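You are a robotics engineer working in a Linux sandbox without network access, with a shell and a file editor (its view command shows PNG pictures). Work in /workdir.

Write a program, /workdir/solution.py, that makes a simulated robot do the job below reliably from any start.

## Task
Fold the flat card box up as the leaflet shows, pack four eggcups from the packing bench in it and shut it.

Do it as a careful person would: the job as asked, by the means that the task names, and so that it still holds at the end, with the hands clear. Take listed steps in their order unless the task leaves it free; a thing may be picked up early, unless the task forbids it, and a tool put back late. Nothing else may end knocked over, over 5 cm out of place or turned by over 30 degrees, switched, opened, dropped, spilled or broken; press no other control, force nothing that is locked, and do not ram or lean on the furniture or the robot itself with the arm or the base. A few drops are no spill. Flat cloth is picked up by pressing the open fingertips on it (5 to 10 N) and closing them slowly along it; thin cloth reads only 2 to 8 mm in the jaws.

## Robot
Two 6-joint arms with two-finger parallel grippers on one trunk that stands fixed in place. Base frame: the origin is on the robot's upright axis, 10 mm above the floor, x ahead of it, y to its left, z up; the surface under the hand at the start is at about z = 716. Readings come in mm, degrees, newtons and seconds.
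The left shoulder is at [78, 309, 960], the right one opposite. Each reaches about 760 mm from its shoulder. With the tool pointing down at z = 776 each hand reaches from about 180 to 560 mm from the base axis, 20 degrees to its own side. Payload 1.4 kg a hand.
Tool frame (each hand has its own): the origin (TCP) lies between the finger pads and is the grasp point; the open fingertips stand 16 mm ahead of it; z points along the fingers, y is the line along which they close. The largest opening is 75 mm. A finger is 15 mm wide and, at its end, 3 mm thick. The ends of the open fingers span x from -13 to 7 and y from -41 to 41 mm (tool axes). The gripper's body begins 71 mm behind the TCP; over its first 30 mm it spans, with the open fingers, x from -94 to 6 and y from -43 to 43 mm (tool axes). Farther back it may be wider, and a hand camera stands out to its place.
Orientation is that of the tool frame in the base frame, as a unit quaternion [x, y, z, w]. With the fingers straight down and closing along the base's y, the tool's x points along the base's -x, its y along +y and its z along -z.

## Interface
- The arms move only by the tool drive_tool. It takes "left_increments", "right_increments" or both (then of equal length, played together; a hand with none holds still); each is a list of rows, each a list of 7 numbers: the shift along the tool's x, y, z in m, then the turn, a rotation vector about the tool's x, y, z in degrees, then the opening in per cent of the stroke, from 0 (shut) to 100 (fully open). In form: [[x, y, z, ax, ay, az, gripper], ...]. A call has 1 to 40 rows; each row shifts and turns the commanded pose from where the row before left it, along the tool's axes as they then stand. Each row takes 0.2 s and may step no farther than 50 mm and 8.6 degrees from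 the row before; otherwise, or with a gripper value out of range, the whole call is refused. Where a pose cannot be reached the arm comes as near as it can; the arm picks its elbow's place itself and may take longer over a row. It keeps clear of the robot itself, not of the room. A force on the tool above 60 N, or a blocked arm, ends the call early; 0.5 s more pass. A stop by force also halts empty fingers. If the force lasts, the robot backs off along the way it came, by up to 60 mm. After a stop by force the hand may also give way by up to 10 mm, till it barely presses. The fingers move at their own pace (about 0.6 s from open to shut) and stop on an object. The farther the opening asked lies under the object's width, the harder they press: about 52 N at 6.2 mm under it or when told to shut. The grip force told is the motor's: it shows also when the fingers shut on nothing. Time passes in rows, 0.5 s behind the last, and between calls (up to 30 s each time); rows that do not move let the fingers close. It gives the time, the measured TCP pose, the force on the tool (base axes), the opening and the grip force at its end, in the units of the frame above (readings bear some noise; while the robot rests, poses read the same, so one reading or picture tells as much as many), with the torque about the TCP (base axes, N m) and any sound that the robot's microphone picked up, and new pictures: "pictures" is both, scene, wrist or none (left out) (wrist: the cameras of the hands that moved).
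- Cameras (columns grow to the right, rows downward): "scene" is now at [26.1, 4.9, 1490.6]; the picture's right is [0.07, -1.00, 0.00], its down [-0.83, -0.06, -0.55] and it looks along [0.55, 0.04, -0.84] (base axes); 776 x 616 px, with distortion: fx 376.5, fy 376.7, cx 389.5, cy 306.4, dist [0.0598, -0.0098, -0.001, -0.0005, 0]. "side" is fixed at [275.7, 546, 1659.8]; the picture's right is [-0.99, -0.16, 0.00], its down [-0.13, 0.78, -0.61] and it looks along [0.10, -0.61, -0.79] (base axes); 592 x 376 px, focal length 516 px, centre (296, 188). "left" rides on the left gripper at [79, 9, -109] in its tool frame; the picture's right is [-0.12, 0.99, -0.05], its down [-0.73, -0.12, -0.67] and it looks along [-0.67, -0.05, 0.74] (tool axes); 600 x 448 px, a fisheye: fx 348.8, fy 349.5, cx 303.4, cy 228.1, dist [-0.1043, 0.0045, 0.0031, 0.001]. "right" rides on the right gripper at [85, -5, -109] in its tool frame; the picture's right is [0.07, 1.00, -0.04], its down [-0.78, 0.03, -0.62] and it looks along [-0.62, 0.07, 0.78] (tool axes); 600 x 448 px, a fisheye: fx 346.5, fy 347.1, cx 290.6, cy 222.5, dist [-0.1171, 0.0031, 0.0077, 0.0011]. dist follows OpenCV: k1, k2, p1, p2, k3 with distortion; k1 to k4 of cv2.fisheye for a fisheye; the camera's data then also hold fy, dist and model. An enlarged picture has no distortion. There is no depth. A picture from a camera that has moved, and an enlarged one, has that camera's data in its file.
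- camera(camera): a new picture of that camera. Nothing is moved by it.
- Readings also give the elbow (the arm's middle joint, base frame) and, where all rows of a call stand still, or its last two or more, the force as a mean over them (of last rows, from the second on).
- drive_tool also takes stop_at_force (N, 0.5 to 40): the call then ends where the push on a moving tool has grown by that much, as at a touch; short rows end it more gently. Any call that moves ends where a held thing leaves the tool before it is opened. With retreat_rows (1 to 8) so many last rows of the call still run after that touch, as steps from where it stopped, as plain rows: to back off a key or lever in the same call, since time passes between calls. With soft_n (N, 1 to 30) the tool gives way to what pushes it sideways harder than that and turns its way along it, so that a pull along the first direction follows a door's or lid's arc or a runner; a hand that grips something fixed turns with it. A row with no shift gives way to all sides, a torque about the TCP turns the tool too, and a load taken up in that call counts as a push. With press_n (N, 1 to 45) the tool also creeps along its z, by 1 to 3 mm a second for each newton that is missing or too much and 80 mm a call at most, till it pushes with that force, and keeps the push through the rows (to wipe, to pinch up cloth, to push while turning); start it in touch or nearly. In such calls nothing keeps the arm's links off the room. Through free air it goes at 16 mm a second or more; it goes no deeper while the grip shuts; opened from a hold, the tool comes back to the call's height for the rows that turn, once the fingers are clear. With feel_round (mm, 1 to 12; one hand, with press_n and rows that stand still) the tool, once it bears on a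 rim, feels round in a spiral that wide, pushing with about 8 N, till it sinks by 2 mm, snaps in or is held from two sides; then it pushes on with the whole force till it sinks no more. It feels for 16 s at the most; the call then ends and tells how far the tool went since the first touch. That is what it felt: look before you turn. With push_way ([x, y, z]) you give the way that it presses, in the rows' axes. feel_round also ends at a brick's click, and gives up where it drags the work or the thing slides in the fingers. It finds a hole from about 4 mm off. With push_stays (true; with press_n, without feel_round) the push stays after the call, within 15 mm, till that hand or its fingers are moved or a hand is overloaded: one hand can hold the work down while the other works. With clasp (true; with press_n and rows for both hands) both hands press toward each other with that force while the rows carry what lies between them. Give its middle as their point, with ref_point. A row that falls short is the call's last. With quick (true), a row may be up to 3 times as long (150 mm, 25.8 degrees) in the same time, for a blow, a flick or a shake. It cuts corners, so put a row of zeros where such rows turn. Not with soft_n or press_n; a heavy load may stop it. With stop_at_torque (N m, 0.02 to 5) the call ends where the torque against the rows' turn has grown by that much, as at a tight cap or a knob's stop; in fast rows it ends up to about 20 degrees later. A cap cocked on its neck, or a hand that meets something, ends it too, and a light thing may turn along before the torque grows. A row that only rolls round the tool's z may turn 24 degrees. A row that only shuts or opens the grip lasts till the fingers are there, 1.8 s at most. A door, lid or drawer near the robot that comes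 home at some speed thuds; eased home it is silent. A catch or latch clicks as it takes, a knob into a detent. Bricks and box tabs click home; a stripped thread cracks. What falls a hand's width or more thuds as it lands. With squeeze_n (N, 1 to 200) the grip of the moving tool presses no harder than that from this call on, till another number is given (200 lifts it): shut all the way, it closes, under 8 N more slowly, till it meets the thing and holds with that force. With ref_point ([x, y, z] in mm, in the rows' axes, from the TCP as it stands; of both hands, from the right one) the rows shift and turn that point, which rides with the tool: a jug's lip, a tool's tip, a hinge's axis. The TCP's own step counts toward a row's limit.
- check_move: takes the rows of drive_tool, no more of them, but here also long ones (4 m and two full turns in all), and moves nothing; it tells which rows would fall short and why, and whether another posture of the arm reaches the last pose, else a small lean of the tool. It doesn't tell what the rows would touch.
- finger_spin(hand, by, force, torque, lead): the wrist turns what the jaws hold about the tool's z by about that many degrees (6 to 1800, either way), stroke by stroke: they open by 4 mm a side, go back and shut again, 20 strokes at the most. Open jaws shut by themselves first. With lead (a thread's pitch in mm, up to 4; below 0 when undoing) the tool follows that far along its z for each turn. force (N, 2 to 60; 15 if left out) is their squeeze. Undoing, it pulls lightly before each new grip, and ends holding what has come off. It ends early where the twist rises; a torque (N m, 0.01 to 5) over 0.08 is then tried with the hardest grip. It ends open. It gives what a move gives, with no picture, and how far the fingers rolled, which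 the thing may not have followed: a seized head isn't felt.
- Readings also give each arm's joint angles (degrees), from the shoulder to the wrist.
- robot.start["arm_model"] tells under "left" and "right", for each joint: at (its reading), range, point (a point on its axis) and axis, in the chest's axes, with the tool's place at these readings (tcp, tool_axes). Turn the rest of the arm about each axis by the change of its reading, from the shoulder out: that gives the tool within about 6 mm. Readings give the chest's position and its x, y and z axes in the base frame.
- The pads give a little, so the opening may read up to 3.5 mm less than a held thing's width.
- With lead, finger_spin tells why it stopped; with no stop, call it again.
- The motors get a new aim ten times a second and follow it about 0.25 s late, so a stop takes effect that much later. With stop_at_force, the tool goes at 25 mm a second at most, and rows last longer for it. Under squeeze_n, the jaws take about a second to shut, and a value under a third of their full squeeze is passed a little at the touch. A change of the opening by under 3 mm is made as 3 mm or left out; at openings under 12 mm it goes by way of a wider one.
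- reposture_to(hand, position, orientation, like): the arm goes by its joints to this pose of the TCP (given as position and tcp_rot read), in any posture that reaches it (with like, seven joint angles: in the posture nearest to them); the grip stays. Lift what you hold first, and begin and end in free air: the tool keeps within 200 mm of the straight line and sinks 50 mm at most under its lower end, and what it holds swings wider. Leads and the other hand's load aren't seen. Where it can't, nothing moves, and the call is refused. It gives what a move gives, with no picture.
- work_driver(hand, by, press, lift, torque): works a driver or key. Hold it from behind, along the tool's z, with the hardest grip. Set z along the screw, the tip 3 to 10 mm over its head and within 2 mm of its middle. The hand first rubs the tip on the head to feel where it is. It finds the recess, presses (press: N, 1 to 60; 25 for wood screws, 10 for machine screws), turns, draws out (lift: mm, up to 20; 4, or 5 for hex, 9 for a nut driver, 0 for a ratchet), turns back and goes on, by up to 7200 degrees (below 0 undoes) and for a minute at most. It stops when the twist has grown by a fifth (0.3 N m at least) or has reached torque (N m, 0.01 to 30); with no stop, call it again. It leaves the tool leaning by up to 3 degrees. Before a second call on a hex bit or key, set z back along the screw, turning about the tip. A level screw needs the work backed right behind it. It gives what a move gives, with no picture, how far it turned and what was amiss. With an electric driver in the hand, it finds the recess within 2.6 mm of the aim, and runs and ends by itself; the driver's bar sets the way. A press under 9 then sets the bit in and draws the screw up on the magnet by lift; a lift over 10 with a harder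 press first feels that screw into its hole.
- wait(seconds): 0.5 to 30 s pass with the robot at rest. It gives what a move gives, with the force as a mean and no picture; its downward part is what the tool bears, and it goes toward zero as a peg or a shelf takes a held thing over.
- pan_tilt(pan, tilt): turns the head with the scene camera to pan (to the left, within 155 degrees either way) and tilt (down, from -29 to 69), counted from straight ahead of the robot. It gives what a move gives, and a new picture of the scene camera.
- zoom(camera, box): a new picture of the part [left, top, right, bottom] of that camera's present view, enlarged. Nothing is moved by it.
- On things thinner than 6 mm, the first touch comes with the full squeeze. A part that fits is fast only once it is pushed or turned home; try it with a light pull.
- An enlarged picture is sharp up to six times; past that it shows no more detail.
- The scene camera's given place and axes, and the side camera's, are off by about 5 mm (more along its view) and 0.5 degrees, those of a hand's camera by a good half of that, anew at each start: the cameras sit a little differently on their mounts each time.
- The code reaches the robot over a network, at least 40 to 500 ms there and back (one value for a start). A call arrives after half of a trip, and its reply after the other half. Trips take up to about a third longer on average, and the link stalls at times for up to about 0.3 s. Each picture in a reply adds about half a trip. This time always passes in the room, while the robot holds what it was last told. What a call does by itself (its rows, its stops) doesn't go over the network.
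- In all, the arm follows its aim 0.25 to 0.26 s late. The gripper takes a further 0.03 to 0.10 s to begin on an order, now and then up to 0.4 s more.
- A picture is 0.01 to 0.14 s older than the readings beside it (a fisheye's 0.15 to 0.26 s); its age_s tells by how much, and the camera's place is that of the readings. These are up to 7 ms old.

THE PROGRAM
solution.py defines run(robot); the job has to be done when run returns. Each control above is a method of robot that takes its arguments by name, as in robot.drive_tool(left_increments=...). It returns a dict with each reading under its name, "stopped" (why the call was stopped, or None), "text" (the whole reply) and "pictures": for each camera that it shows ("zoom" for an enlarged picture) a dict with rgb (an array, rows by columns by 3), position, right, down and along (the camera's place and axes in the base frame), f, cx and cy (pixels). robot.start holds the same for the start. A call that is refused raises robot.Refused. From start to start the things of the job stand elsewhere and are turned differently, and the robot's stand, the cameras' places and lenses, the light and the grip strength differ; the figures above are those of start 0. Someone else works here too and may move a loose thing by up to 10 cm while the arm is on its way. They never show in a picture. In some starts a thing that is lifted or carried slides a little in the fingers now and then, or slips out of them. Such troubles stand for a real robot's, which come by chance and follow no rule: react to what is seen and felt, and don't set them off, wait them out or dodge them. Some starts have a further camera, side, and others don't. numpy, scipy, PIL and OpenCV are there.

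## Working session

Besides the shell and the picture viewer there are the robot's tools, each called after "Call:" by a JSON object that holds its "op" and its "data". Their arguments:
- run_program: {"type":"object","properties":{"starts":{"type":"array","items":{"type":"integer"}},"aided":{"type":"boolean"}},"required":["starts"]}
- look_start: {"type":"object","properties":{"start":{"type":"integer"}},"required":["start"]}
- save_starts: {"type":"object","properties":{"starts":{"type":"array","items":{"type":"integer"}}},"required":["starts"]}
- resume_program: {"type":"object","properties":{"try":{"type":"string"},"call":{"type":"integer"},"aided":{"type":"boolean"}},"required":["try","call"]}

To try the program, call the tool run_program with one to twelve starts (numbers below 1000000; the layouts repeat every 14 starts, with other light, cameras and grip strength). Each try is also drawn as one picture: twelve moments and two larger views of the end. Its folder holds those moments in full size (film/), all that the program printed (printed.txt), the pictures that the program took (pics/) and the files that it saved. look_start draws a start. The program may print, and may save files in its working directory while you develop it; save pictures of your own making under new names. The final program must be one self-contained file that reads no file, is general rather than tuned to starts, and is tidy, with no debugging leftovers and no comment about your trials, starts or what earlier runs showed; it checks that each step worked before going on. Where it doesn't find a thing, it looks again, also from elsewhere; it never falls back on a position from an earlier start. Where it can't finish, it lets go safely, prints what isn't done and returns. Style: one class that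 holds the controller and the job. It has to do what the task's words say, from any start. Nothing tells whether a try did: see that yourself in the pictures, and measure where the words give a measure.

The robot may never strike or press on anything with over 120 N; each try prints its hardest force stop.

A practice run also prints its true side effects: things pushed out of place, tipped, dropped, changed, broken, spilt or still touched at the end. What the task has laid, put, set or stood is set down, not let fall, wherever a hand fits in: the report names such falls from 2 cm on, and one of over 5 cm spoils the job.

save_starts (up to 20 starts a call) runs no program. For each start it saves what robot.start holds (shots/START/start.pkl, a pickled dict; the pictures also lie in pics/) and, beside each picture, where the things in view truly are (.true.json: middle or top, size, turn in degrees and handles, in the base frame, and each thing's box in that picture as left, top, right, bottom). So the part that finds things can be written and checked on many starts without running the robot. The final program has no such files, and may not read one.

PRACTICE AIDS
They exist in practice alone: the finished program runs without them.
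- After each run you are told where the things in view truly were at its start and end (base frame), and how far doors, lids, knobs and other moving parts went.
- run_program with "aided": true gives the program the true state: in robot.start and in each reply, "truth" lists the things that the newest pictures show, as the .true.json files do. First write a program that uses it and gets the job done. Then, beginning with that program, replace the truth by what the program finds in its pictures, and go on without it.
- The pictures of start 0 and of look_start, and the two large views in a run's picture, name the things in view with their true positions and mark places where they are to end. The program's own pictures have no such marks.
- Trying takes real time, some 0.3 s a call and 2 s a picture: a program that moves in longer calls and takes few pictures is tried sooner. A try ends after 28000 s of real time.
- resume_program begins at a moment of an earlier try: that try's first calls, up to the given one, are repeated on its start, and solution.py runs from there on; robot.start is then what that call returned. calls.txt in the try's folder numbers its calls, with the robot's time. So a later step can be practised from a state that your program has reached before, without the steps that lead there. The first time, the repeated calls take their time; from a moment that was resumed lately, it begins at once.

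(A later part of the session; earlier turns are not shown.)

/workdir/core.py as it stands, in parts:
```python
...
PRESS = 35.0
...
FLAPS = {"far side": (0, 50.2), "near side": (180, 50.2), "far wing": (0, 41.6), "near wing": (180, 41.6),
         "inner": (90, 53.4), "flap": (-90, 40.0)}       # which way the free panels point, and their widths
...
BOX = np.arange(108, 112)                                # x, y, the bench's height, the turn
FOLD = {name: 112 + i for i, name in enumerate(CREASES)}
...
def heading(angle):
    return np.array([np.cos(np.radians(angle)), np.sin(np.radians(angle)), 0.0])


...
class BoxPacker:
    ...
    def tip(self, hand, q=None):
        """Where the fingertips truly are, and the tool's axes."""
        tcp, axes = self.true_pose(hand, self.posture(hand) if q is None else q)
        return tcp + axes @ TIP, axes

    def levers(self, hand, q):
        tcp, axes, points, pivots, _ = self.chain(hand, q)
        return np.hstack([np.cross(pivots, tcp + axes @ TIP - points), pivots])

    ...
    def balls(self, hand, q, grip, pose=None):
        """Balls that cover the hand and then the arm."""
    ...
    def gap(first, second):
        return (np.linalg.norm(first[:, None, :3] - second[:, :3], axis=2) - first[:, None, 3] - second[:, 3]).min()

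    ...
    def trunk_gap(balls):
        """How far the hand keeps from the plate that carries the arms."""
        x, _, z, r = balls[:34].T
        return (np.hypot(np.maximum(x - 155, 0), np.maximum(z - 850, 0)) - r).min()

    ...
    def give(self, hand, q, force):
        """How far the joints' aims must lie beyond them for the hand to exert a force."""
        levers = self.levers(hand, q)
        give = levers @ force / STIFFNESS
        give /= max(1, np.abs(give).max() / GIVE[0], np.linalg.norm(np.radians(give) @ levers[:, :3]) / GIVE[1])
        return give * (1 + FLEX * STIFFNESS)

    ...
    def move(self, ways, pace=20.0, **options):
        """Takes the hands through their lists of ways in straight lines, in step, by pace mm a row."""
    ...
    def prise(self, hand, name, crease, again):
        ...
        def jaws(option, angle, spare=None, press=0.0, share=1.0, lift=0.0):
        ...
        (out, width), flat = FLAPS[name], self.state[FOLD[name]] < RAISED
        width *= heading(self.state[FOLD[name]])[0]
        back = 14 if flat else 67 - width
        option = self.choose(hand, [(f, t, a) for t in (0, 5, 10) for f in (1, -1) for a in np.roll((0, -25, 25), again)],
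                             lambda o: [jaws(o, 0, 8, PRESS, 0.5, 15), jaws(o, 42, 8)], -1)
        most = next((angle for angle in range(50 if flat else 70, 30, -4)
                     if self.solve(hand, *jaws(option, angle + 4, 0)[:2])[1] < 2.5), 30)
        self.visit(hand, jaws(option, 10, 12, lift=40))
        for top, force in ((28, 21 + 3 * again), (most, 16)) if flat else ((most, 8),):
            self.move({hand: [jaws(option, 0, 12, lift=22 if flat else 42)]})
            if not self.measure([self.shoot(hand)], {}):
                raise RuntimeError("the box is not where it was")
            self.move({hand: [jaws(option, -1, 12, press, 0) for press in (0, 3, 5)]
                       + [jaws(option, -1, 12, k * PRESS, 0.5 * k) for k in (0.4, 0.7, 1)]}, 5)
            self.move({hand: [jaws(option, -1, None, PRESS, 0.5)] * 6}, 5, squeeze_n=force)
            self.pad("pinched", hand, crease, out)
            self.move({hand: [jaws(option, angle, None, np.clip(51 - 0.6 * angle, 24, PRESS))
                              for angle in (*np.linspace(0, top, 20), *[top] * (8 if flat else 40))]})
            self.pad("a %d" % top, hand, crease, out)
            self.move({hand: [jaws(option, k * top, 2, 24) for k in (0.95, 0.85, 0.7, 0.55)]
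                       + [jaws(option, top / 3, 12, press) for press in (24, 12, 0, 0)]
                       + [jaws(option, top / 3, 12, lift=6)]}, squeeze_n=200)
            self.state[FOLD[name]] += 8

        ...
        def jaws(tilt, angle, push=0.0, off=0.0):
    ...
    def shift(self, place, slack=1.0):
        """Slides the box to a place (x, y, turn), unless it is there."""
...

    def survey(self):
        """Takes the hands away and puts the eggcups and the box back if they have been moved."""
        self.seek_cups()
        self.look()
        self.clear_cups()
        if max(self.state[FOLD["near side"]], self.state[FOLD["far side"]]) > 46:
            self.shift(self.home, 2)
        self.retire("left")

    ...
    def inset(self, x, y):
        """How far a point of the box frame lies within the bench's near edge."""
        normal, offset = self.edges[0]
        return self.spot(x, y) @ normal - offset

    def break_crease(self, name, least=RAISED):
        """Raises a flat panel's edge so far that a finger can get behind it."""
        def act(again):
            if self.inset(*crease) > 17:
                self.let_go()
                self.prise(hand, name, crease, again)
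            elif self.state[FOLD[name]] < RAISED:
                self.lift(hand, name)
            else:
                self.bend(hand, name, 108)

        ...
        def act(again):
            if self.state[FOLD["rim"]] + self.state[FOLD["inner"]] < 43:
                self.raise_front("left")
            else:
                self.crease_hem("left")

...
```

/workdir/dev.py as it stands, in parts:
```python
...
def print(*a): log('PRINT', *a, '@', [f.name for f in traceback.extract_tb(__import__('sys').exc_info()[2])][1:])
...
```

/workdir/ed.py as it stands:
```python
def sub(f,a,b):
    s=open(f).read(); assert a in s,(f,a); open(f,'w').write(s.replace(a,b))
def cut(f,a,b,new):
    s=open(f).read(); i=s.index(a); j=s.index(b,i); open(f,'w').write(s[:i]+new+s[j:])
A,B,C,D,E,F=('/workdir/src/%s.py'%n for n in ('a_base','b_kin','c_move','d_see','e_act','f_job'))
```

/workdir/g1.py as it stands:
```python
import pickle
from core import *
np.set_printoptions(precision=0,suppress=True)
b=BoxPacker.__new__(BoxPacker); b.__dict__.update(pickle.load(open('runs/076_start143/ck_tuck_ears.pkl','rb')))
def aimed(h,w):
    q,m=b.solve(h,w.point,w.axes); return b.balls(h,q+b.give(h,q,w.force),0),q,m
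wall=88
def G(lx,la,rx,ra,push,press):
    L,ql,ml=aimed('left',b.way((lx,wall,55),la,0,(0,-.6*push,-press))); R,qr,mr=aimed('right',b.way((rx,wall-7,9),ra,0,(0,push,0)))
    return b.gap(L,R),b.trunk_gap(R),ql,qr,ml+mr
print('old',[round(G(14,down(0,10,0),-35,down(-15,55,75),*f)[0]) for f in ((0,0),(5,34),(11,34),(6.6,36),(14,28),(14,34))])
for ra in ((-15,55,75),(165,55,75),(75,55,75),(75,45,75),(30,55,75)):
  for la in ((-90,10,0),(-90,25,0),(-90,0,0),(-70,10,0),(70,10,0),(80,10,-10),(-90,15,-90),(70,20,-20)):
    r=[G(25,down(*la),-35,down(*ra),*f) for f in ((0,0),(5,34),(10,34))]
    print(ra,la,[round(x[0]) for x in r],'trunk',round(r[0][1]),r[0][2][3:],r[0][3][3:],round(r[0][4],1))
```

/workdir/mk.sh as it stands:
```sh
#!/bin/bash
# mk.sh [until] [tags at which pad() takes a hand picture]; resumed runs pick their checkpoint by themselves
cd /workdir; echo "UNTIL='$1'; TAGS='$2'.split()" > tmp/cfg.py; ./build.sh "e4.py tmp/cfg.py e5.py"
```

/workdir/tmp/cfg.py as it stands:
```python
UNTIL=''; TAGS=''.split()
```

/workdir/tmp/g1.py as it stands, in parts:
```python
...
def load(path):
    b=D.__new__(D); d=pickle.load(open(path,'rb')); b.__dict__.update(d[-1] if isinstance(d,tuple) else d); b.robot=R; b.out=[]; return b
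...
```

```bash
cd /workdir && cut -c1-170 runs/093*/log.txt
```

```text
TRIAL far wing {'tilt': 0, 'flip': 1, 'P': 35, 'sq': 16, 'back': 14, 'lat': 0.04, 'sh': 0.5} room 24
246 LOOK r86/105 [404.  -10.5  -0.1] err [ 9.3 -1.5 -0.4] 
    . 249 x pinch u 39.0 v 2 z -5.5 Fu -2.2 Fv 0.1 Fz -34.2 g 50.8 12 T[395 -9 732 0 t0] FW=1.5
    . 251 x a6 u 39.0 v 3 z -0.8 Fu -2.3 Fv 0.1 Fz -33.4 g 50.8 12 T[395 -9 732 0 t0] FW=7.8
    . 253 x a12 u 38.7 v 3 z 3.2 Fu -2.5 Fv 0.1 Fz -33.4 g 50.5 10 T[395 -9 732 0 t0] FW=12.6
    . 255 x a20 u 37.5 v 3 z 8.3 Fu -3.3 Fv 0.1 Fz -32.5 g 46.2 8 T[395 -9 732 0 t0] FW=18.9
   force [3.4, -1.5, 29.2]
TRIAL far wing {'tilt': 0, 'flip': 1, 'P': 35, 'sq': 16, 'back': 24, 'lat': 0.04, 'sh': 0.5} room 26
261 LOOK r81/101 [403.7 -10.8  -0.2] err [ 9.1 -1.5 -0.6] 
    . 264 x pinch u 39.4 v 2 z -5.0 Fu -2.3 Fv 0.1 Fz -34.0 g 63.0 13 T[396 -9 732 0 t0] FW=4.2
    . 266 x a6 u 39.1 v 2 z -0.1 Fu -2.4 Fv 0.2 Fz -33.2 g 62.7 11 T[396 -9 732 0 t0] FW=10.5
    . 268 x a12 u 39.5 v 2 z 3.5 Fu -2.5 Fv 0.3 Fz -32.8 g 62.4 10 T[396 -9 732 0 t0] FW=13.8
    . 270 x a20 u 37.4 v 2 z 9.1 Fu -3.0 Fv 0.3 Fz -32.5 g 57.1 9 T[396 -9 732 0 t0] FW=20.9
   force [2.7, 1.1, 28.9]
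TRIAL far wing {'tilt': 15, 'flip': 1, 'P': 35, 'sq': 21, 'back': 14, 'lat': 0.04, 'sh': 0.5} room 28
276 LOOK r133/162 [403.5 -10.3  -0.3] err [ 8.8 -0.3  0. ] 
    . 279 x pinch u 40.2 v -8 z -4.3 Fu -2.4 Fv -0.2 Fz -31.0 g 40.9 19 T[396 -11 732 0 t0] FW=6.9
    . 281 x a6 u 40.0 v -7 z -0.4 Fu -2.9 Fv -0.3 Fz -30.7 g 40.6 18 T[396 -11 732 0 t0] FW=12.0
    . 283 x a12 u 39.3 v -6 z 2.8 Fu -3.4 Fv -0.4 Fz -30.7 g 40.6 17 T[396 -11 732 0 t0] FW=16.4
    . 285 x a20 u 39.5 v -6 z 7.7 Fu -4.3 Fv -0.5 Fz -30.3 g 39.3 17 T[396 -11 732 0 t0] FW=22.3
   force [6.2, 1.4, 26.6]
TRIAL near wing {'tilt': 0, 'flip': 1, 'P': 46, 'sq': 20, 'back': 14, 'lat': 0.04, 'sh': 0.5} room -14
291 LOOK r62/64 [401.6  -5.6  -0.6] err [ 7.3  4.1 -0.2] 
   >> 292 right hand out of reach, approached as far as the arm can: row 10 (row 10: the arm would meet the robot's body; short by 34.0 mm and 7.0 degrees)
ERR a move was cut short: right hand out of reach, approached as far as the arm can
TRIAL flap {'tilt': -12, 'flip': 1, 'P': 35, 'sq': 21, 'back': 14, 'lat': 0.04, 'sh': 0.5} room 21
301 LOOK r53/56 [401.1 -10.7  -0.7] err [ 6.3 -0.9  0.3] 
    . 304 x pinch u 43.5 v 5 z 1.3 Fu -1.9 Fv 0.8 Fz -34.6 g 46.2 14 T[395 -15 732 -1 t0] flap=0.5
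    . 306 x a6 u 43.1 v 6 z 5.5 Fu -2.2 Fv 0.9 Fz -33.9 g 40.9 18 T[395 -15 732 -1 t0] flap=6.2
    . 308 x a12 u 42.4 v 6 z 9.4 Fu -2.3 Fv 0.6 Fz -34.7 g 40.9 17 T[395 -15 732 -1 t0] flap=11.0
    . 310 x a20 u 23.3 v 5 z 7.9 Fu -1.5 Fv -0.1 Fz -36.3 g 17.8 0 T[395 -16 732 -1 t0] flap=0.1
   force [1.8, 2.2, 34.3]
```

```bash
cd /workdir && grep -E "^ *(34[7-9]|35[0-3])[ :]" runs/092_start163/calls.txt | cut -c1-700; cat tmp/g1.py | cut -c1-250; cat dry.py | cut -c1-250; ls runs/092_start163/ | grep -E "^[mpt]3[3-6]"
```

```text
347 835.0 s drive_tool
348 836.1 s drive_tool
349 837.2 s drive_tool
350 837.4 s camera
351 841.0 s drive_tool
352 841.9 s reposture_to
353 843.8 s drive_tool
import feas,glob,re
from feas import *
def load(path):
    b=D.__new__(D); d=pickle.load(open(path,'rb')); b.__dict__.update(d[-1] if isinstance(d,tuple) else d); b.robot=R; b.out=[]; return b
if __name__=='__main__':
  for d in sorted(glob.glob('/workdir/runs/086_*')+glob.glob('/workdir/runs/082_*')+glob.glob('/workdir/runs/076_*')):
    L=open(d+'/log.txt').read(); m=re.search(r'\. (\d+) s 0.*\n.*s 4 (.*?) g ',L)
    if not m: continue
    n=int(m[1]); f=max(p for p in glob.glob(d+'/p???.pkl') if int(p[-7:-4])<n)
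    b=load(f); rec=[]
    def play(tracks,**o):
        BoxPacker.play(b,tracks,**o)
        B=[b.balls(h,b.goal[h],b.grip[h],b.true_pose(h,b.goal[h])) for h in HANDS]
        G=np.linalg.norm(B[0][:,None,:3]-B[1][:,:3],axis=2)-B[0][:,None,3]-B[1][:,3]
        A=b.balls('right',b.goal['right']+b.give('right',b.goal['right'],b.force['right']),0)
        rec.append('g%.0f%s a%.0f q%s'%(G.min(),np.unravel_index(G.argmin(),G.shape),b.gap(B[0],A),b.goal['left'].round()))
    b.play=play; b.roll_hem('left')
    p,A=b.tip('right',b.goal['right'])
    print(d[-12:],m[2],'R',b.local(p)[:2].round(),A[:,2].round(2)*10); print('     ',*[r.replace('np.int64','') for r in rec[-4:-2]])
  print(b.model['left']['range'].T)
"""dry run of solution.py with an ideal arm and no vision"""
import os,sys,pickle,numpy as np
os.makedirs('/workdir/tmp/dry',exist_ok=True); os.chdir('/workdir/tmp/dry'); open('log.txt','w').close(); sys.path.insert(0,'/workdir')
import solution as S
from scipy.spatial.transform import Rotation
start=pickle.load(open('/workdir/shots/4/start.pkl','rb'))
class Any(dict):
    def __missing__(s,k): return {'now':20.}
def call(b,control,**k):
    b.ncall+=1; r=dict(start,stopped=None); b.fresh=set()
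    if hasattr(b,'goal'):
      for h in S.HANDS:
        t,A=b.chain(h,b.goal[h])[:2]; r[h+'_position']=t; r[h+'_tcp_rot']=Rotation.from_matrix(A).as_quat(); r[h+'_joint angles']=np.insert(b.goal[h],2,0); r[h+'_opening']=b.grip[h]
    r['pictures']=dict(start['pictures'],zoom=start['pictures']['scene']); b.reply=r; return r
S.Dev.call=call; S.Dev.shoot=S.BoxPacker.shoot; S.Dev.fit=S.BoxPacker.fit=lambda b,p,*a,**k:(100,100); S.Dev.tell=lambda *a:0; S.Dev.save=lambda *a:0; S.truebox=lambda b:b.state[S.BOX[[0,1,3]]]; S.sync=S.look=lambda *a,**k:0
class R: start=start
S.run(R); print(open('log.txt').read())
m331.pkl
m337.pkl
m346.pkl
m350.pkl
m358.pkl
m362.pkl
m368.pkl
p331.pkl
p331_right.jpg
p337.pkl
p337_right.jpg
p344.pkl
p344_right.jpg
p346.pkl
p346_scene.jpg
p350.pkl
p350_right.jpg
p356.pkl
p356_right.jpg
p358.pkl
p358_scene.jpg
p362.pkl
p362_right.jpg
p368.pkl
p368_right.jpg
t331.pkl
t337.pkl
t346.pkl
t350.pkl
t358.pkl
t362.pkl
t368.pkl
```

```bash
cd /workdir && ./mk.sh && cat feas.py | cut -c1-260 && cat > tmp/g6.py <<'EOF'
from g1 import *
for run,ns in (('092_start163',(274,293,312,331,350,362)),):
  for n in ns:
    b=load('/workdir/runs/%s/p%03d.pkl'%(run,n)); q=b.goal['right']; F=np.r_[0,0,-35,0,0,0]; g=b.give('right',q,F)
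    L=b.levers('right',q); sv=np.linalg.svd(L/np.r_[100,100,100,1,1,1])[1]
    B=b.balls('right',q,60)
    print(n,'q',q.round(),'give',g.round(1),'sv',sv.round(2).tolist(),'tip',b.tip('right',q)[0].round(),'x',b.tip('right',q)[1][:,0].round(1),'trunk %.0f aimed %.0f'%(b.trunk_gap(B),b.trunk_gap(b.balls('right',q+g,50))),'self %.0f'%b.gap(B[:34],B[-7:]))
EOF
PYTHONPATH=tmp ./py tmp/g6.py
```

```text
"""dry feasibility of the folding steps at work poses"""
import os,sys,pickle,numpy as np,traceback
os.chdir('/workdir/tmp/dry'); open('log.txt','w').close(); sys.path.insert(0,'/workdir')
import solution as S
from solution import *
from builtins import print
start=pickle.load(open('/workdir/shots/4/start.pkl','rb'))
V=os.environ.get("V")
class R: start=start; Refused=KeyError
S.print=lambda *a: D.out.append(a) or print("PRINT",*a)
class D(BoxPacker):
    out=[]; foot=[]
    def call(b,control,**k):
        r=dict(start,stopped=None,text='heard: click')
        for h in HANDS:
            t,A=b.chain(h,b.goal[h])[:2]; r[h+'_position']=t; r[h+'_tcp_rot']=Rotation.from_matrix(A).as_quat(); r[h+'_joint angles']=np.insert(b.goal[h],2,0); r[h+"_opening"]=max(2,b.grip[h])
        b.reply=r; b.clicks+=1; return r
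    def posture(b,h): return b.goal[h]
    def settle(b,h): b.aim[h],b.goal[h],b.force[h]=b.read_pose(h),b.joints(h),FREE
    def pad(b,t,*a):
        if t[:2]=='a ' and os.environ.get('M'): b.out.append(t[2:])
    def overview(b): pass
    def is_shut(b): b.k=getattr(b,"k",0)+1; return b.k>1
    def shoot(b,*a): pass
    def measure(b,*a): return True
    def seek_cups(b):
        for h in HANDS: b.retire(h)
    def clear_cups(b): pass
    def look(b,folds={},*p):
        for n,v in folds.items(): b.state[FOLD[n]]=v
        return 100
    def choose(b,h,o,w,*a):
        o=BoxPacker.choose(b,h,o,w,*a); m=b.margin(h,w(o),b.obstacles(),*a[1:])
        if V and a[1:] and a[1] is not None: b.out.append("H%d/%d/%d"%o)
        if m<2: b.out.append('%s:%.0f%s'%(traceback.extract_stack()[-2].name[:7],m,'' if m<-50 else 'jebxta'[b.rooms.argmin()]))
        return o
    def play(b,tracks,**o):
        n=len(next(iter(tracks.values()))); g=tg=99
        for k in list(range(0,n,3))+[n-1]:
            B=[b.balls(h,*(tracks[h][k][:2] if h in tracks else (b.goal[h],b.grip[h]))) for h in HANDS]
            g=min(g,b.gap(*B)); tg=min(tg,*map(b.trunk_gap,B))
            for p in np.vstack(B):
                d=p[2]-b.state[BOX[2]]-42
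                if d<p[3]: b.foot.append((*b.local(p[:3])[:2],np.sqrt(p[3]**2-max(d,0)**2)))
        if g<8 or tg<8: b.out.append('%s:G%.0f/T%.0f'%([f.name for f in traceback.extract_stack() if f.name not in('play','move','visit','swing','rise','both')][-1][:7],g,tg))
        d=max(np.abs(b.levers(h,q)@f/STIFFNESS).max() for h in tracks for q,_,f in tracks[h])
        if d>30: b.out.append('%s:D%.0f'%([f.name for f in traceback.extract_stack() if f.name not in('play','move','visit','swing','rise','both')][-1][:7],d))
        d=min(b.trunk_gap(b.balls(h,q+b.give(h,q,f),g)) for h in tracks for q,g,f in tracks[h])
        if d<28: b.out.append('%s:AIM%.0f'%([f.name for f in traceback.extract_stack() if f.name not in('play','move','visit','swing','rise','both')][-1][:7],d))
        BoxPacker.play(b,tracks,**o)
def go(x,y,th,steps=('fetch_blank','break_creases','raise_sides','tuck_ears','fold_front','fold_back','fold_lid','lift_lid','shut')):
    b=D(R); b.out=[]; b.state[BOX]=(x,y,722,th); b.home=np.array([x,y,th]); b.edges=[(heading(7),float(os.environ.get("E",200)))]
    for h in HANDS: b.retire(h)
    for s in steps:
        try: getattr(b,s)()
        except RuntimeError as e: b.out.append('FAIL '+s+' '+str(e)[4:9]); b.force={h:FREE for h in HANDS}
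    print(x,y,th,*b.out,flush=True); return b
if __name__=='__main__':
    for a in sys.argv[1:]: b=go(*map(float,a.split(',')))
    np.save('foot.npy',np.array(D.foot))Traceback (most recent call last):
  File "/workdir/tmp/g6.py", line 1, in <module>
    from g1 import *
  File "/workdir/tmp/g1.py", line 1, in <module>
    import feas,glob,re
  File "/workdir/feas.py", line 4, in <module>
    import solution as S
  File "/workdir/solution.py", line 11, in <module>
    import cv2
ModuleNotFoundError: No module named 'cv2'
```

View /workdir/runs/092_start163/p350_right.jpg

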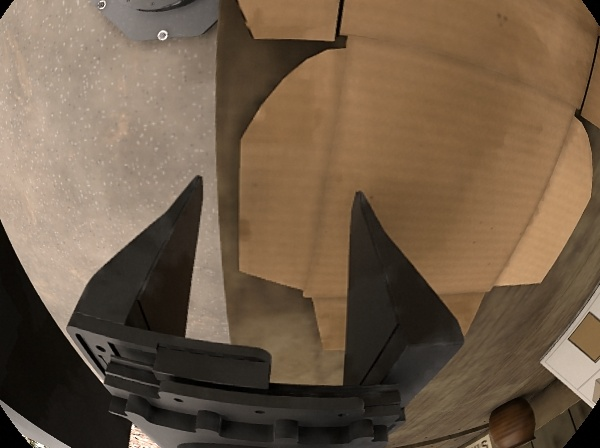

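```bash
cd /workdir && cat py; ./py tmp/g6.py; for r in 086_start149 086_start150 092_start163 092_start166 092_start167 092_start165 086_start147 090_start151; do echo $r $(grep edges runs/$r/log.txt); done; grep -l "passed its limit" runs/0[789]*/log.txt | while read f; do echo $f; grep -B2 ">>.*passed its limit" $f | cut -c1-150; grep edges $f; done
```

```text
#!/bin/bash
cd /workdir; OMP_NUM_THREADS=1 PYTHONPATH=.:$PYTHONPATH python3 "$@"
274 q [ 51.  38. 104.  41.  93. -36.] give [  0.    8.    3.9 -11.3  -7.8   0. ] sv [5.99, 3.88, 2.5, 1.26, 0.77, 0.44] tip [297. -48. 755.] x [-0. -1.  0.] trunk 82 aimed 69 self 173
293 q [ 49.  35. 111.  38.  93. -39.] give [  0.    7.5   3.7 -11.   -8.1  -0. ] sv [6.0, 3.72, 2.39, 1.27, 0.76, 0.46] tip [293. -70. 755.] x [-0. -1.  0.] trunk 78 aimed 64 self 167
312 q [  4.  16. 143.  24.  91.  96.] give [ 0.   5.4  3.6 -2.   8.7  0.5] sv [6.27, 3.13, 1.61, 1.27, 0.59, 0.51] tip [ 300. -235.  755.] x [ 0.  1. -0.] trunk 74 aimed 48 self 128
331 q [ -1.  16. 143.  24.  91.  90.] give [ 0.   5.3  3.5 -2.9  8.9  0.5] sv [6.24, 3.09, 1.61, 1.27, 0.59, 0.52] tip [ 301. -256.  755.] x [ 0.  1. -0.] trunk 74 aimed 51 self 128
350 q [ 11.  17. 141.  25.  92. 102.] give [ 0.   5.8  3.8 -0.9  8.3  0.4] sv [6.31, 3.22, 1.66, 1.25, 0.59, 0.51] tip [ 303. -204.  755.] x [ 0.  1. -0.] trunk 78 aimed 49 self 134
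362 q [  6.  17. 142.  24.  91.  97.] give [ 0.   5.6  3.7 -1.8  8.6  0.5] sv [6.28, 3.16, 1.64, 1.26, 0.59, 0.51] tip [ 303. -227.  755.] x [ 0.  1. -0.] trunk 77 aimed 51 self 131
086_start149 edges [(0, 271), (-90, -410)] home [398. -5. 0.]
086_start150 edges [(1, 251), (-89, -397)] home [398. -5. 0.]
092_start163 edges [(1, 270), (-90, -410)] home [398. -5. 0.]
092_start166 edges [(-2, 282), (-93, -386)] home [398. -5. 0.]
092_start167 edges [(6, 356), (-89, -385)] home [398. -5. 0.]
092_start165 edges [(-1, 270), (-92, -492)] home [398. -5. 0.]
086_start147 edges [(2, 229), (-88, -338)] home [398. -5. 0.]
090_start151 edges [(-3, 258), (-92, -493)] home [398. -5. 0.]
runs/072_start13/log.txt
652 carry [671. 343.] [396.6  22.6] True
== checkpoint pack call 654 t 1739.5 T[436 -10 732 0 t0] front=89.6? rim=78.2? inner=100.8? back=33.0? lid=4.7? flap=61.8 FS=88.8? FFE=89.6? FBE=85.9?
   >> 660 stopped in row 9 (right hand): the force on the tool passed its limit at 60 N (the readings are from after the stop); the commanded pose is 
runs/076_start144/log.txt
    . 137 pinched u 44.2 v -23 z -4.1 Fu -5.0 Fv -0.0 Fz -33.9 g 54.6 10 T[343 -158 718 -10 t0] FS=41.2
    . 138 a 28 u 1.8 v -24 z 3.7 Fu -5.3 Fv -0.9 Fz -32.3 g 9.9 27 T[344 -158 719 -9 t1] back=-2.5 lid=2.0 FS=107.4 FBE=12.4
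   >> 139 stopped in row 2 (right hand): the force on the tool passed its limit at 60 N (the readings are from after the stop); the commanded pose is 
   edges [(2, 234), (-92, -428)] home [398.  -5.   0.]
runs/092_start163/log.txt
346 LOOK s269/295 r193/211 [400.5   0.3  -0.3] err [8.8 5.5 0.4] NW=1(1) 
350 LOOK r75/81 [400.5   3.6  -0.1] err [8.8 8.8 0.6] 
   >> 351 stopped in row 10 (right hand): the force on the tool passed its limit at 82 N (the readings are from after the stop); the commanded pose is
   edges [(1, 270), (-90, -410)] home [398.  -5.   0.]
```

```bash
cd /workdir
cat > tmp/ed1.py <<'EOF'
from ed import *
sub(E,"""        for top, force in ((28, 21 + 3 * again), (most, 16)) if flat else ((most, 8),):
""","""        for top in (28, most) if flat else (most,):
""")
sub(E,"""for press in (0, 3, 5)]
                       + [jaws(option, -1, 12, k * PRESS, 0.5 * k) for k in (0.4, 0.7, 1)]}, 5)
            self.move({hand: [jaws(option, -1, None, PRESS, 0.5)] * 6}, 5, squeeze_n=force)""",
"""for press in (0, 2, 4, 5, 7)]
                       + [jaws(option, -1, 12, k * PRESS, 0.5 * k) for k in np.linspace(0.3, 1, 6)]}, 5)
            self.move({hand: [jaws(option, -1, None, PRESS, 0.5)] * 6}, squeeze_n=(16, 21, 14, 25)[again] if flat else 8)""")
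sub(E,"""            self.move({hand: [jaws(option, angle, None, np.clip(51 - 0.6 * angle, 24, PRESS))
                              for angle in (*np.linspace(0, top, 20), *[top] * (8 if flat else 40))]})""",
"""            angles = np.r_[-1:18:0.6, 18:top:2, [top] * 8] if flat else np.r_[0:top:20j, [top] * 40]
            self.move({hand: [jaws(option, angle, None, np.clip(51 - 0.6 * angle, 24, PRESS), min(1, 0.7 + angle / 8))
                              for angle in angles]})""")
sub(F,"""        if max(self.state[FOLD["near side"]], self.state[FOLD["far side"]]) > 46:
            self.shift(self.home, 2)
""","""        if self.side_stands():
            self.shift(self.home, 2)
""")
sub(F,"""    def survey(self):
""","""    def side_stands(self):
        \"\"\"Tells whether there is a side to slide the box by.\"\"\"
        return max(self.state[FOLD["near side"]], self.state[FOLD["far side"]]) > 44

    def survey(self):
""")
sub(F,"""        def act(again):
            if self.inset(*crease) > 17:
""","""        def act(again):
            ledge = self.inset(*crease + FLAPS[name][1] * heading(FLAPS[name][0])[:2])
            if -6 < ledge < 18 and self.side_stands():                   # a finger would pinch the bench's edge
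                self.shift(self.state[BOX[[0, 1, 3]]] + (27 - ledge, 0, 0))
            if self.inset(*crease) > 17:
""")
EOF
./py tmp/ed1.py && ./mk.sh break_creases && ./py feas.py 398,-5,0;  E=262 ./py feas.py 398,-5,0
```

```text
398.0 -5.0 0.0 prise:AIM24 prise:AIM24 prise:-1t prise:AIM12 prise:AIM12 view:AIM26 view:AIM25 hold:1x
398.0 -5.0 0.0 prise:-1t prise:AIM12 prise:AIM12 view:AIM26 view:AIM25 hold:1x
```

Call:
{"op": "resume_program", "data": {"try": "092_start161", "call": 242, "aided": true}}

```text
start 161: the program ran to its end; ended at 1572 s after 316 calls; force stops 0; side effects: none; picture: runs/094_start161/film.png
truly, at the start (base frame, mm): flat card box middle [410.0, -264.0, 732.0], turned -178.0 degrees; eggcup middle [476.0, -15.0, 748.0], turned 152.0 degrees; flat card box inside top [410.0, -265.0, 733.0], turned -178.0 degrees; eggcup middle [283.0, -34.0, 748.0], turned 6.0 degrees; eggcup middle [377.0, 135.0, 748.0], turned 31.0 degrees; eggcup middle [589.0, 118.0, 748.0], turned -136.0 degrees; flat card box right front ear middle [299.0, -156.0, 732.0], turned to -0.0 degrees (shut 90.0, open 0.0); flat card box front wall middle [405.0, -151.0, 732.0], turned to -0.0 degrees (shut 90.0, open 0.0); flat card box right side middle [303.0, -268.0, 732.0], turned to -0.0 degrees (shut 90.0, open 0.0); flat card box wall top middle [404.0, -122.0, 732.0], turned to -0.0 degrees (shut 90.0, open 0.0); flat card box inner wall middle [403.0, -94.0, 732.0], turned to -0.0 degrees (shut 90.0, open 0.0); flat card box left front ear middle [512.0, -147.0, 732.0], turned to -0.0 degrees (shut 90.0, open 0.0); flat card box left side middle [517.0, -259.0, 732.0], turned to -0.0 degrees (shut 90.0, open 0.0); flat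 card box right back ear middle [308.0, -380.0, 732.0], turned to 0.0 degrees (shut 90.0, open 0.0); flat card box back wall middle [415.0, -376.0, 732.0], turned to -0.0 degrees (shut 90.0, open 0.0); flat card box left back ear middle [522.0, -371.0, 732.0], turned to 0.0 degrees (shut 90.0, open 0.0)
truly, at the end (base frame, mm): flat card box middle [390.0, -8.0, 732.0], turned -178.0 degrees; eggcup middle [594.0, 298.0, 748.0], turned -178.0 degrees; flat card box inside top [390.0, -9.0, 733.0], turned -178.0 degrees; eggcup middle [596.0, 220.0, 748.0], turned 45.0 degrees; eggcup middle [663.0, 269.0, 748.0], turned 65.0 degrees; eggcup middle [589.0, 118.0, 748.0], turned -136.0 degrees; paperweight middle [295.0, 743.0, 777.0], turned 3.0 degrees; folded green t-shirt middle [248.0, 757.0, 759.0]; folded green t-shirt middle [254.0, 752.0, 740.0]; flat card box lid flap middle [399.0, -328.0, 739.0], turned to 19.7 degrees (shut 90.0, open 0.0); flat card box right lid wing middle [301.0, -233.0, 739.0], turned to 21.2 degrees (shut 90.0, open 0.0); saucer middle [523.0, 752.0, 743.0], turned 12.0 degrees
truly, parts that move: flat card box right front ear turns from 90 (shut) to 0 (open) degrees: -0 at the start, -0 to 1.1 on the way, 0.8 at the end; flat card box front wall turns from 90 (shut) to 0 (open) degrees: -0 at the start, -0.1 to 0.6 on the way, 0 at the end; flat card box right side turns from 90 (shut) to 0 (open) degrees: -0 at the start, -0 to 47.4 on the way, 20.5 at the end; flat card box wall top turns from 90 (shut) to 0 (open) degrees: -0 at the start, -0 to 13.1 on the way, -0 at the end; flat card box inner wall turns from 90 (shut) to 0 (open) degrees: -0 at the start, -0.2 to 53 on the way, 24.8 at the end; flat card box left front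 ear turns from 90 (shut) to 0 (open) degrees: -0 at the start, -0.3 to -0 on the way, -0.3 at the end; flat card box left side turns from 90 (shut) to 0 (open) degrees: -0 at the start, -0 to 90.3 on the way, 78.7 at the end; flat card box right back ear turns from 90 (shut) to 0 (open) degrees: 0 at the start, 0 to 1.4 on the way, 1.1 at the end
```

```bash
cd /workdir && cut -c1-190 runs/094*/log.txt | sed 's/ [A-Za-z]*=[-0-9.]*?//g'
```

```text
from 092_start161/ck_gauge_arms.pkl
248 LOOK l87/90 [401.7  -6.8   0.1] err [ 7.1  2.2 -0.1] 
    . 250 pinched u 56.5 v 5 z -1.1 Fu -1.1 Fv -0.0 Fz -35.6 g 66.0 10 T[395 -6 732 0 t0] FS=78.9
    . 252 a 28 u 52.1 v 5 z 23.0 Fu -2.3 Fv 0.1 Fz -33.3 g 50.8 11 T[395 -6 732 0 t0] rim=7.5 inner=18.6 FS=78.9
255 LOOK l93/98 [402.7  -8.    0.1] err [7.5 2.2 0.1] 
    . 257 pinched u 55.5 v 4 z -1.3 Fu -1.1 Fv -0.0 Fz -35.5 g 64.7 12 T[395 -8 732 0 t0] rim=2.2 inner=6.5 FS=78.9
    . 259 a 50 u 38.6 v 1 z 38.1 Fu -3.7 Fv 0.1 Fz -22.1 g 42.2 15 T[397 -11 732 0 t0] inner=53.0 FS=72.6 NFE=1.1
265 LOOK s252/295 l176/185 [403.5 -12.5  -0.2] err [ 7.3  1.7 -0.2] inner=21(25) 
269 LOOK r89/95 [406.6 -15.7  -0.5] err [10.4 -1.5 -0.5] 
    . 271 pinched u 38.1 v 1 z -5.4 Fu -2.2 Fv 0.3 Fz -33.6 g 49.5 13 T[396 -14 732 0 t0] FS=72.2 FW=1.4
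    . 273 a 28 u -5.4 v 1 z -1.3 Fu -3.7 Fv -0.3 Fz -31.9 g 0.0 1 T[397 -14 732 0 t0] FS=72.2
276 LOOK r89/109 [407.  -17.   -0.7] err [11.1 -2.2 -0.7] FW=10(1) 
    . 278 pinched u 38.6 v 2 z -5.5 Fu -2.1 Fv -0.0 Fz -34.9 g 48.8 11 T[397 -15 732 0 t0] FS=72.2
    . 280 a 50 u -1.5 v 3 z 3.6 Fu -7.1 Fv -0.0 Fz -14.3 g 0.0 42 T[396 -16 732 0 t0] FS=72.2 FW=1.5
286 LOOK s322/331 r127/151 [401.5 -13.9  -1. ] err [ 7.3  1.9 -0.1] FW=5(2) 
290 LOOK r96/110 [404.1 -17.1  -1.1] err [ 9.9 -1.3 -0.3] 
    . 292 pinched u 38.4 v 26 z -4.1 Fu -2.1 Fv 0.3 Fz -34.0 g 39.6 14 T[395 -16 732 -1 t0] FS=72.2 FW=3.4
    . 294 a 28 u 1.5 v 27 z -1.4 Fu -4.0 Fv -0.3 Fz -30.8 g 0.0 0 T[396 -16 732 -1 t0] FS=72.2
297 LOOK r93/128 [403.  -17.3  -2. ] err [ 9.7 -1.9 -0.3] FW=11(1) 
    . 299 pinched u 38.9 v 26 z -4.0 Fu -2.2 Fv 0.3 Fz -33.5 g 41.9 12 T[395 -15 732 -2 t0] FS=72.2 FW=2.9
    . 301 a 50 u -2.6 v 27 z 3.7 Fu -5.5 Fv -0.3 Fz -16.9 g 0.0 35 T[393 -15 732 -3 t0] FS=72.2
307 LOOK s312/329 r128/156 [396.6 -12.7  -4.4] err [ 7.3  1.6 -0.3] FW=3(1) 
311 LOOK r104/121 [398.4 -16.1  -4.4] err [ 9.1 -1.8 -0.3] 
    . 313 pinched u 38.2 v -23 z -4.8 Fu -2.1 Fv 0.1 Fz -34.3 g 48.8 12 T[390 -14 732 -4 t0] FS=72.2 FW=1.3
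    . 315 a 28 u -8.0 v -24 z -1.2 Fu -3.7 Fv -0.3 Fz -31.6 g 0.0 27 T[390 -15 732 -4 t0] FS=72.2 FW=2.2
318 LOOK r102/132 [399.1 -17.   -4.5] err [ 9.7 -2.1 -0.3] FW=9(2) 
    . 320 pinched u 39.3 v -23 z -4.8 Fu -2.1 Fv 0.2 Fz -33.7 g 49.5 9 T[390 -15 732 -4 t0] FS=72.2 FW=2.3
    . 322 a 50 u -4.5 v -22 z 3.7 Fu -3.8 Fv -0.7 Fz -20.5 g 0.0 30 T[386 -15 732 -4 t0] FS=72.2 FW=8.5
328 LOOK s310/327 r120/145 [392.3 -13.6  -4.8] err [ 7.4  1.8 -0.2] FW=10(8) 
332 LOOK r94/106 [394.3 -16.8  -4.9] err [ 9.4 -1.4 -0.3] 
    . 334 pinched u 39.2 v 1 z -3.5 Fu -2.0 Fv 0.4 Fz -33.7 g 40.9 18 T[386 -16 732 -4 t0] FS=72.2 FW=10.3
    . 336 a 28 u 37.1 v 2 z 13.2 Fu -4.7 Fv 0.8 Fz -28.6 g 36.6 21 T[386 -16 732 -4 t0] FS=72.2 FW=32.3
339 LOOK r97/112 [394.3 -17.3  -5.2] err [ 9.5 -1.4 -0. ] 
    . 341 pinched u 37.8 v -0 z -4.0 Fu -1.9 Fv 0.4 Fz -34.5 g 40.3 19 T[386 -16 732 -5 t0] FS=72.2 FW=13.9
    . 343 a 50 u 26.0 v 1 z 26.9 Fu -5.5 Fv 0.8 Fz -18.9 g 28.4 22 T[385 -16 732 -5 t0] FS=72.2 FW=59.2
349 LOOK s308/328 r115/141 [390.2 -14.1  -5.9] err [ 7.3  1.8 -0.1] FW=25(26) 
349 drag [398.  -5.   0.]
359 LOOK s287/295 [405.9  -3.3  -0.1] err [ 6.9  1.7 -0.1] FS=78() 
363 LOOK r59/64 [407.1  -5.7  -0.2] err [ 8.1 -0.4 -0.2] 
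    . 365 pinched u 42.3 v -2 z -1.0 Fu -1.5 Fv -0.0 Fz -34.9 g 50.5 13 T[399 -10 732 0 t0] FW=26.2
    . 367 a 28 u 40.3 v -1 z 14.4 Fu -3.3 Fv -0.1 Fz -32.2 g 39.9 15 T[399 -9 732 0 t0] flap=22.8 FW=26.2
370 LOOK r58/63 [406.1  -9.1  -0.1] err [ 7.1 -0.9 -0.1] 
    . 372 pinched u 42.0 v -1 z -1.3 Fu -1.6 Fv -0.0 Fz -35.0 g 49.2 13 T[399 -13 732 0 t0] flap=6.9 FW=26.2
    . 374 a 50 u 34.3 v 2 z 29.7 Fu -4.4 Fv -0.1 Fz -22.1 g 38.9 14 T[399 -13 732 0 t0] flap=46.9 FW=26.2
380 LOOK s284/295 r139/145 [405.1  -9.7  -0.1] err [ 7.1  1.5 -0.1] flap=18(20) 
384 LOOK r85/86 [404.6  -8.8   0. ] err [6.4 2.4 0. ] 
    . 386 pinched u 54.5 v 4 z -1.8 Fu -0.9 Fv -0.1 Fz -35.0 g 64.4 13 T[396 -11 732 0 t0] FS=78.8
    . 388 a 28 u -5.3 v 3 z 2.7 Fu -0.7 Fv -1.1 Fz -32.6 g 0.0 42 T[394 -11 732 0 t0] FS=78.8
391 LOOK r59/86 [401.9  -7.1   0.2] err [7.7 4.3 0. ] NS=8(0) 
    . 393 pinched u 55.9 v 4 z -2.0 Fu -0.9 Fv 0.1 Fz -35.5 g 66.0 14 T[392 -11 732 0 t0] FS=78.7
    . 395 a 50 u -8.8 v 3 z 5.5 Fu 0.0 Fv -1.0 Fz -22.4 g 0.0 39 T[389 -11 732 0 t0] FS=78.7
401 LOOK s281/295 r209/213 [395.8  -9.2   0.1] err [ 6.4  1.4 -0.2] NS=3(0) 
405 LOOK r86/90 [395.8  -8.7   0.3] err [ 6.4  1.9 -0.1] 
    . 407 pinched u 55.4 v 29 z -1.6 Fu -1.0 Fv 0.2 Fz -35.6 g 61.1 15 T[386 -11 732 0 t0] FS=78.6
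    . 409 a 28 u 9.1 v 32 z 4.9 Fu -1.1 Fv -0.8 Fz -32.1 g 0.0 42 T[384 -11 732 0 t0] FS=78.5 FW=26.2 NBE=1.1
412 LOOK r79/88 [401.6  -6.9   2.1] err [ 7.   1.9 -0.2] NS=9(0) 
    . 414 pinched u 55.2 v 27 z -1.7 Fu -1.1 Fv 0.4 Fz -36.1 g 59.4 17 T[392 -9 732 2 t0] FS=78.5
    . 416 a 50 u 6.4 v 30 z 5.6 Fu -1.6 Fv -0.8 Fz -21.3 g 0.0 42 T[390 -10 732 2 t0] FS=78.4 NBE=1.4
422 LOOK s284/295 r215/222 [406.8  -6.5   3.5] err [ 6.6  1.5 -0.1] NS=2(0) 
426 LOOK r85/88 [406.6  -4.1   3.8] err [6.4 3.9 0.2] 
    . 428 pinched u 54.7 v -21 z -1.8 Fu -1.0 Fv 0.1 Fz -36.6 g 64.4 10 T[398 -8 732 4 t0] inner=24.8 FS=78.4 NBE=1.3
    . 430 a 28 u -5.6 v -23 z 3.2 Fu -0.6 Fv -1.0 Fz -34.0 g 0.0 42 T[396 -8 732 4 t0] inner=24.8 FS=78.4 NBE=1.2
433 LOOK r65/84 [403.1  -2.8   4.2] err [7.1 4.8 0.3] NS=8(0) 
    . 435 pinched u 55.3 v -22 z -1.9 Fu -1.0 Fv 0.1 Fz -36.3 g 65.3 12 T[394 -8 732 4 t0] inner=24.8 FS=78.4 NBE=1.2
    . 437 a 46 u -8.9 v -23 z 5.3 Fu -0.0 Fv -1.0 Fz -22.2 g 0.0 43 T[391 -7 732 4 t0] inner=24.8 FS=78.4 NBE=1.2
443 LOOK s285/295 r209/214 [398.4  -5.9   4.1] err [ 6.8  1.3 -0.2] NS=3(1) 
447 LOOK r86/90 [397.5  -3.7   4.3] err [5.9 3.5 0. ] 
    . 449 pinched u 54.3 v 4 z -2.0 Fu -0.9 Fv 0.2 Fz -35.3 g 59.4 16 T[389 -8 732 4 t0] FS=78.4 NBE=1.2
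    . 451 a 28 u 10.6 v 3 z 4.6 Fu -1.4 Fv -0.5 Fz -32.0 g 0.0 0 T[387 -8 732 4 t0] FS=78.3 NBE=1.2
454 LOOK r72/85 [400.4  -1.3   4.8] err [6.4 4.7 0.1] NS=9(1) 
    . 456 pinched u 56.4 v 3 z -1.3 Fu -1.1 Fv 0.5 Fz -36.3 g 57.4 16 T[390 -7 732 5 t0] FS=78.3 NS=1.5 NBE=1.2
    . 458 a 50 u 8.5 v 3 z 5.9 Fu -1.9 Fv -0.4 Fz -21.3 g 0.0 15 T[387 -6 732 5 t0] FS=78.3 NS=1.2 NBE=1.2
464 LOOK s285/295 r216/223 [403.7  -3.4   5.2] err [ 6.7  1.6 -0.2] NS=4(3) 
PRINT While trying to lift the blank's edges off the bench: the near side does not stay folded @ ['break_creases', 'break_crease', 'fold']
468 LOOK r84/85 [403.3  -1.7   5.5] err [6.3 3.3 0. ] 
    . 470 pinched u 54.9 v 3 z -1.9 Fu -1.0 Fv 0.3 Fz -36.1 g 61.4 12 T[394 -5 732 5 t0] FS=78.3 NS=4.6 NBE=1.2
    . 472 a 28 u 50.4 v 2 z 21.0 Fu -1.7 Fv 0.3 Fz -34.1 g 47.9 10 T[394 -5 732 5 t0] FS=78.3 NS=24.6 NBE=1.2
475 LOOK r87/89 [402.7  -2.4   5.6] err [ 5.5  3.6 -0. ] 
    . 477 pinched u 54.5 v 3 z -1.9 Fu -0.8 Fv 0.1 Fz -34.3 g 61.1 14 T[394 -6 732 6 t0] FS=78.3 NS=8.0 NBE=1.2
    . 479 a 46 u 40.4 v 1 z 34.9 Fu -2.5 Fv -0.2 Fz -23.5 g 46.9 11 T[394 -6 732 6 t0] FS=78.3 NS=47.4 NBE=1.2
485 LOOK s282/295 r216/229 [406.6  -5.5   5.6] err [ 6.6  1.5 -0.2] NS=21(20) 
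485 drag [398.  -5.   0.]
495 LOOK s274/295 [402.   -4.3  -0. ] err [ 6.   1.7 -0. ] 
499 LOOK r96/112 [402.7  -5.5   0.2] err [6.8 0.7 0.2] 
    . 501 pinched u 46.8 v 2 z -1.6 Fu -0.7 Fv -0.2 Fz -34.7 g 52.5 13 T[394 -6 732 0 t0] flap=19.7 FW=26.2 NS=20.5 NBE=1.1
    . 503 a 28 u -7.8 v 1 z 4.0 Fu -1.6 Fv -1.2 Fz -31.7 g 0.0 7 T[394 -6 732 0 t0] flap=19.7 FS=78.9 FW=26.2 NS=20.5 NBE=1.1
506 LOOK r91/103 [400.8  -7.3   0.2] err [ 6.9 -0.2  0.2] NW=6(0) 
    . 508 pinched u 46.6 v 2 z -1.6 Fu -0.7 Fv 0.1 Fz -36.2 g 52.5 10 T[393 -7 732 0 t0] flap=19.7 FW=26.2 NS=20.5 NBE=1.1
    . 510 a 50 u -5.8 v 2 z 5.2 Fu -1.6 Fv -1.1 Fz -20.9 g 0.0 0 T[391 -7 732 0 t0] flap=19.7 FS=78.8 FW=26.2 NS=20.5 NBE=1.1
516 LOOK s278/295 r184/194 [398.   -5.4  -0.4] err [ 6.7  1.7 -0.3] NW=0(0) 
   choose prise right (-1, 0, np.int64(25)) room -1 trunk-1
520 LOOK r97/113 [397.8  -6.8  -0.1] err [6.6 0.4 0.1] 
    . 522 pinched u 46.6 v 26 z -1.1 Fu -0.8 Fv -0.1 Fz -35.4 g 48.8 13 T[390 -8 732 -1 t0] flap=19.7 FW=26.2 NS=20.5 NBE=1.1
    . 524 a 28 u 4.5 v 27 z 4.0 Fu -1.7 Fv -1.1 Fz -31.1 g 0.0 21 T[390 -8 732 -1 t0] flap=19.7 FW=26.2 NS=20.5 NBE=1.1
527 LOOK r91/117 [398.3  -5.3   0.7] err [7.1 0.5 0. ] NW=7(1) 
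    . 529 pinched u 47.6 v 28 z -0.7 Fu -0.8 Fv -0.3 Fz -35.3 g 49.5 17 T[390 -6 732 0 t0] flap=19.7 FW=26.2 NS=20.5 NBE=1.1 NW=2.5
    . 531 a 50 u 6.9 v 29 z 5.1 Fu -3.0 Fv -1.6 Fz -18.9 g 0.0 27 T[389 -7 732 0 t0] flap=19.7 FW=26.2 NS=20.5 NBE=1.1
537 LOOK s280/295 r183/191 [397.9  -4.    0.9] err [ 6.6  1.6 -0.1] NW=2(2) 
541 LOOK r93/108 [398.4  -4.8   1.3] err [7.1 0.8 0.2] 
    . 543 pinched u 46.3 v -24 z -1.5 Fu -0.9 Fv 0.2 Fz -36.8 g 53.8 14 T[390 -6 732 1 t0] flap=19.7 FS=78.7 FW=26.2 NS=20.5 NBE=1.1 NW=1.9
    . 545 a 28 u 41.7 v -24 z 18.9 Fu -1.5 Fv 0.0 Fz -34.3 g 40.3 13 T[390 -6 732 1 t0] flap=19.7 FS=78.7 FW=26.2 NS=20.5 NBE=1.1 NW=24.3
548 LOOK r97/106 [397.5  -6.    1.4] err [6.7 0.6 0.2] 
    . 550 pinched u 46.2 v -22 z -1.4 Fu -0.7 Fv -0.5 Fz -33.4 g 52.1 14 T[389 -7 732 1 t0] flap=19.7 FS=78.7 FW=26.2 NS=20.5 NBE=1.1 NW=8.2
    . 552 a 50 u 35.1 v -24 z 30.8 Fu -3.0 Fv -0.4 Fz -22.0 g 38.9 13 T[389 -7 732 1 t0] flap=19.7 FS=78.7 FW=26.2 NS=20.5 NBE=1.1 NW=49.2
558 LOOK s278/295 r185/191 [396.8  -6.    1.3] err [ 6.5  1.7 -0.4] NW=20(21) 
== checkpoint break_creases call 558 t 1571.1 T[390 -8 732 2 t0] flap=19.7 FS=78.7 FW=26.2 NS=20.5 NBE=1.1 NW=21.2
```

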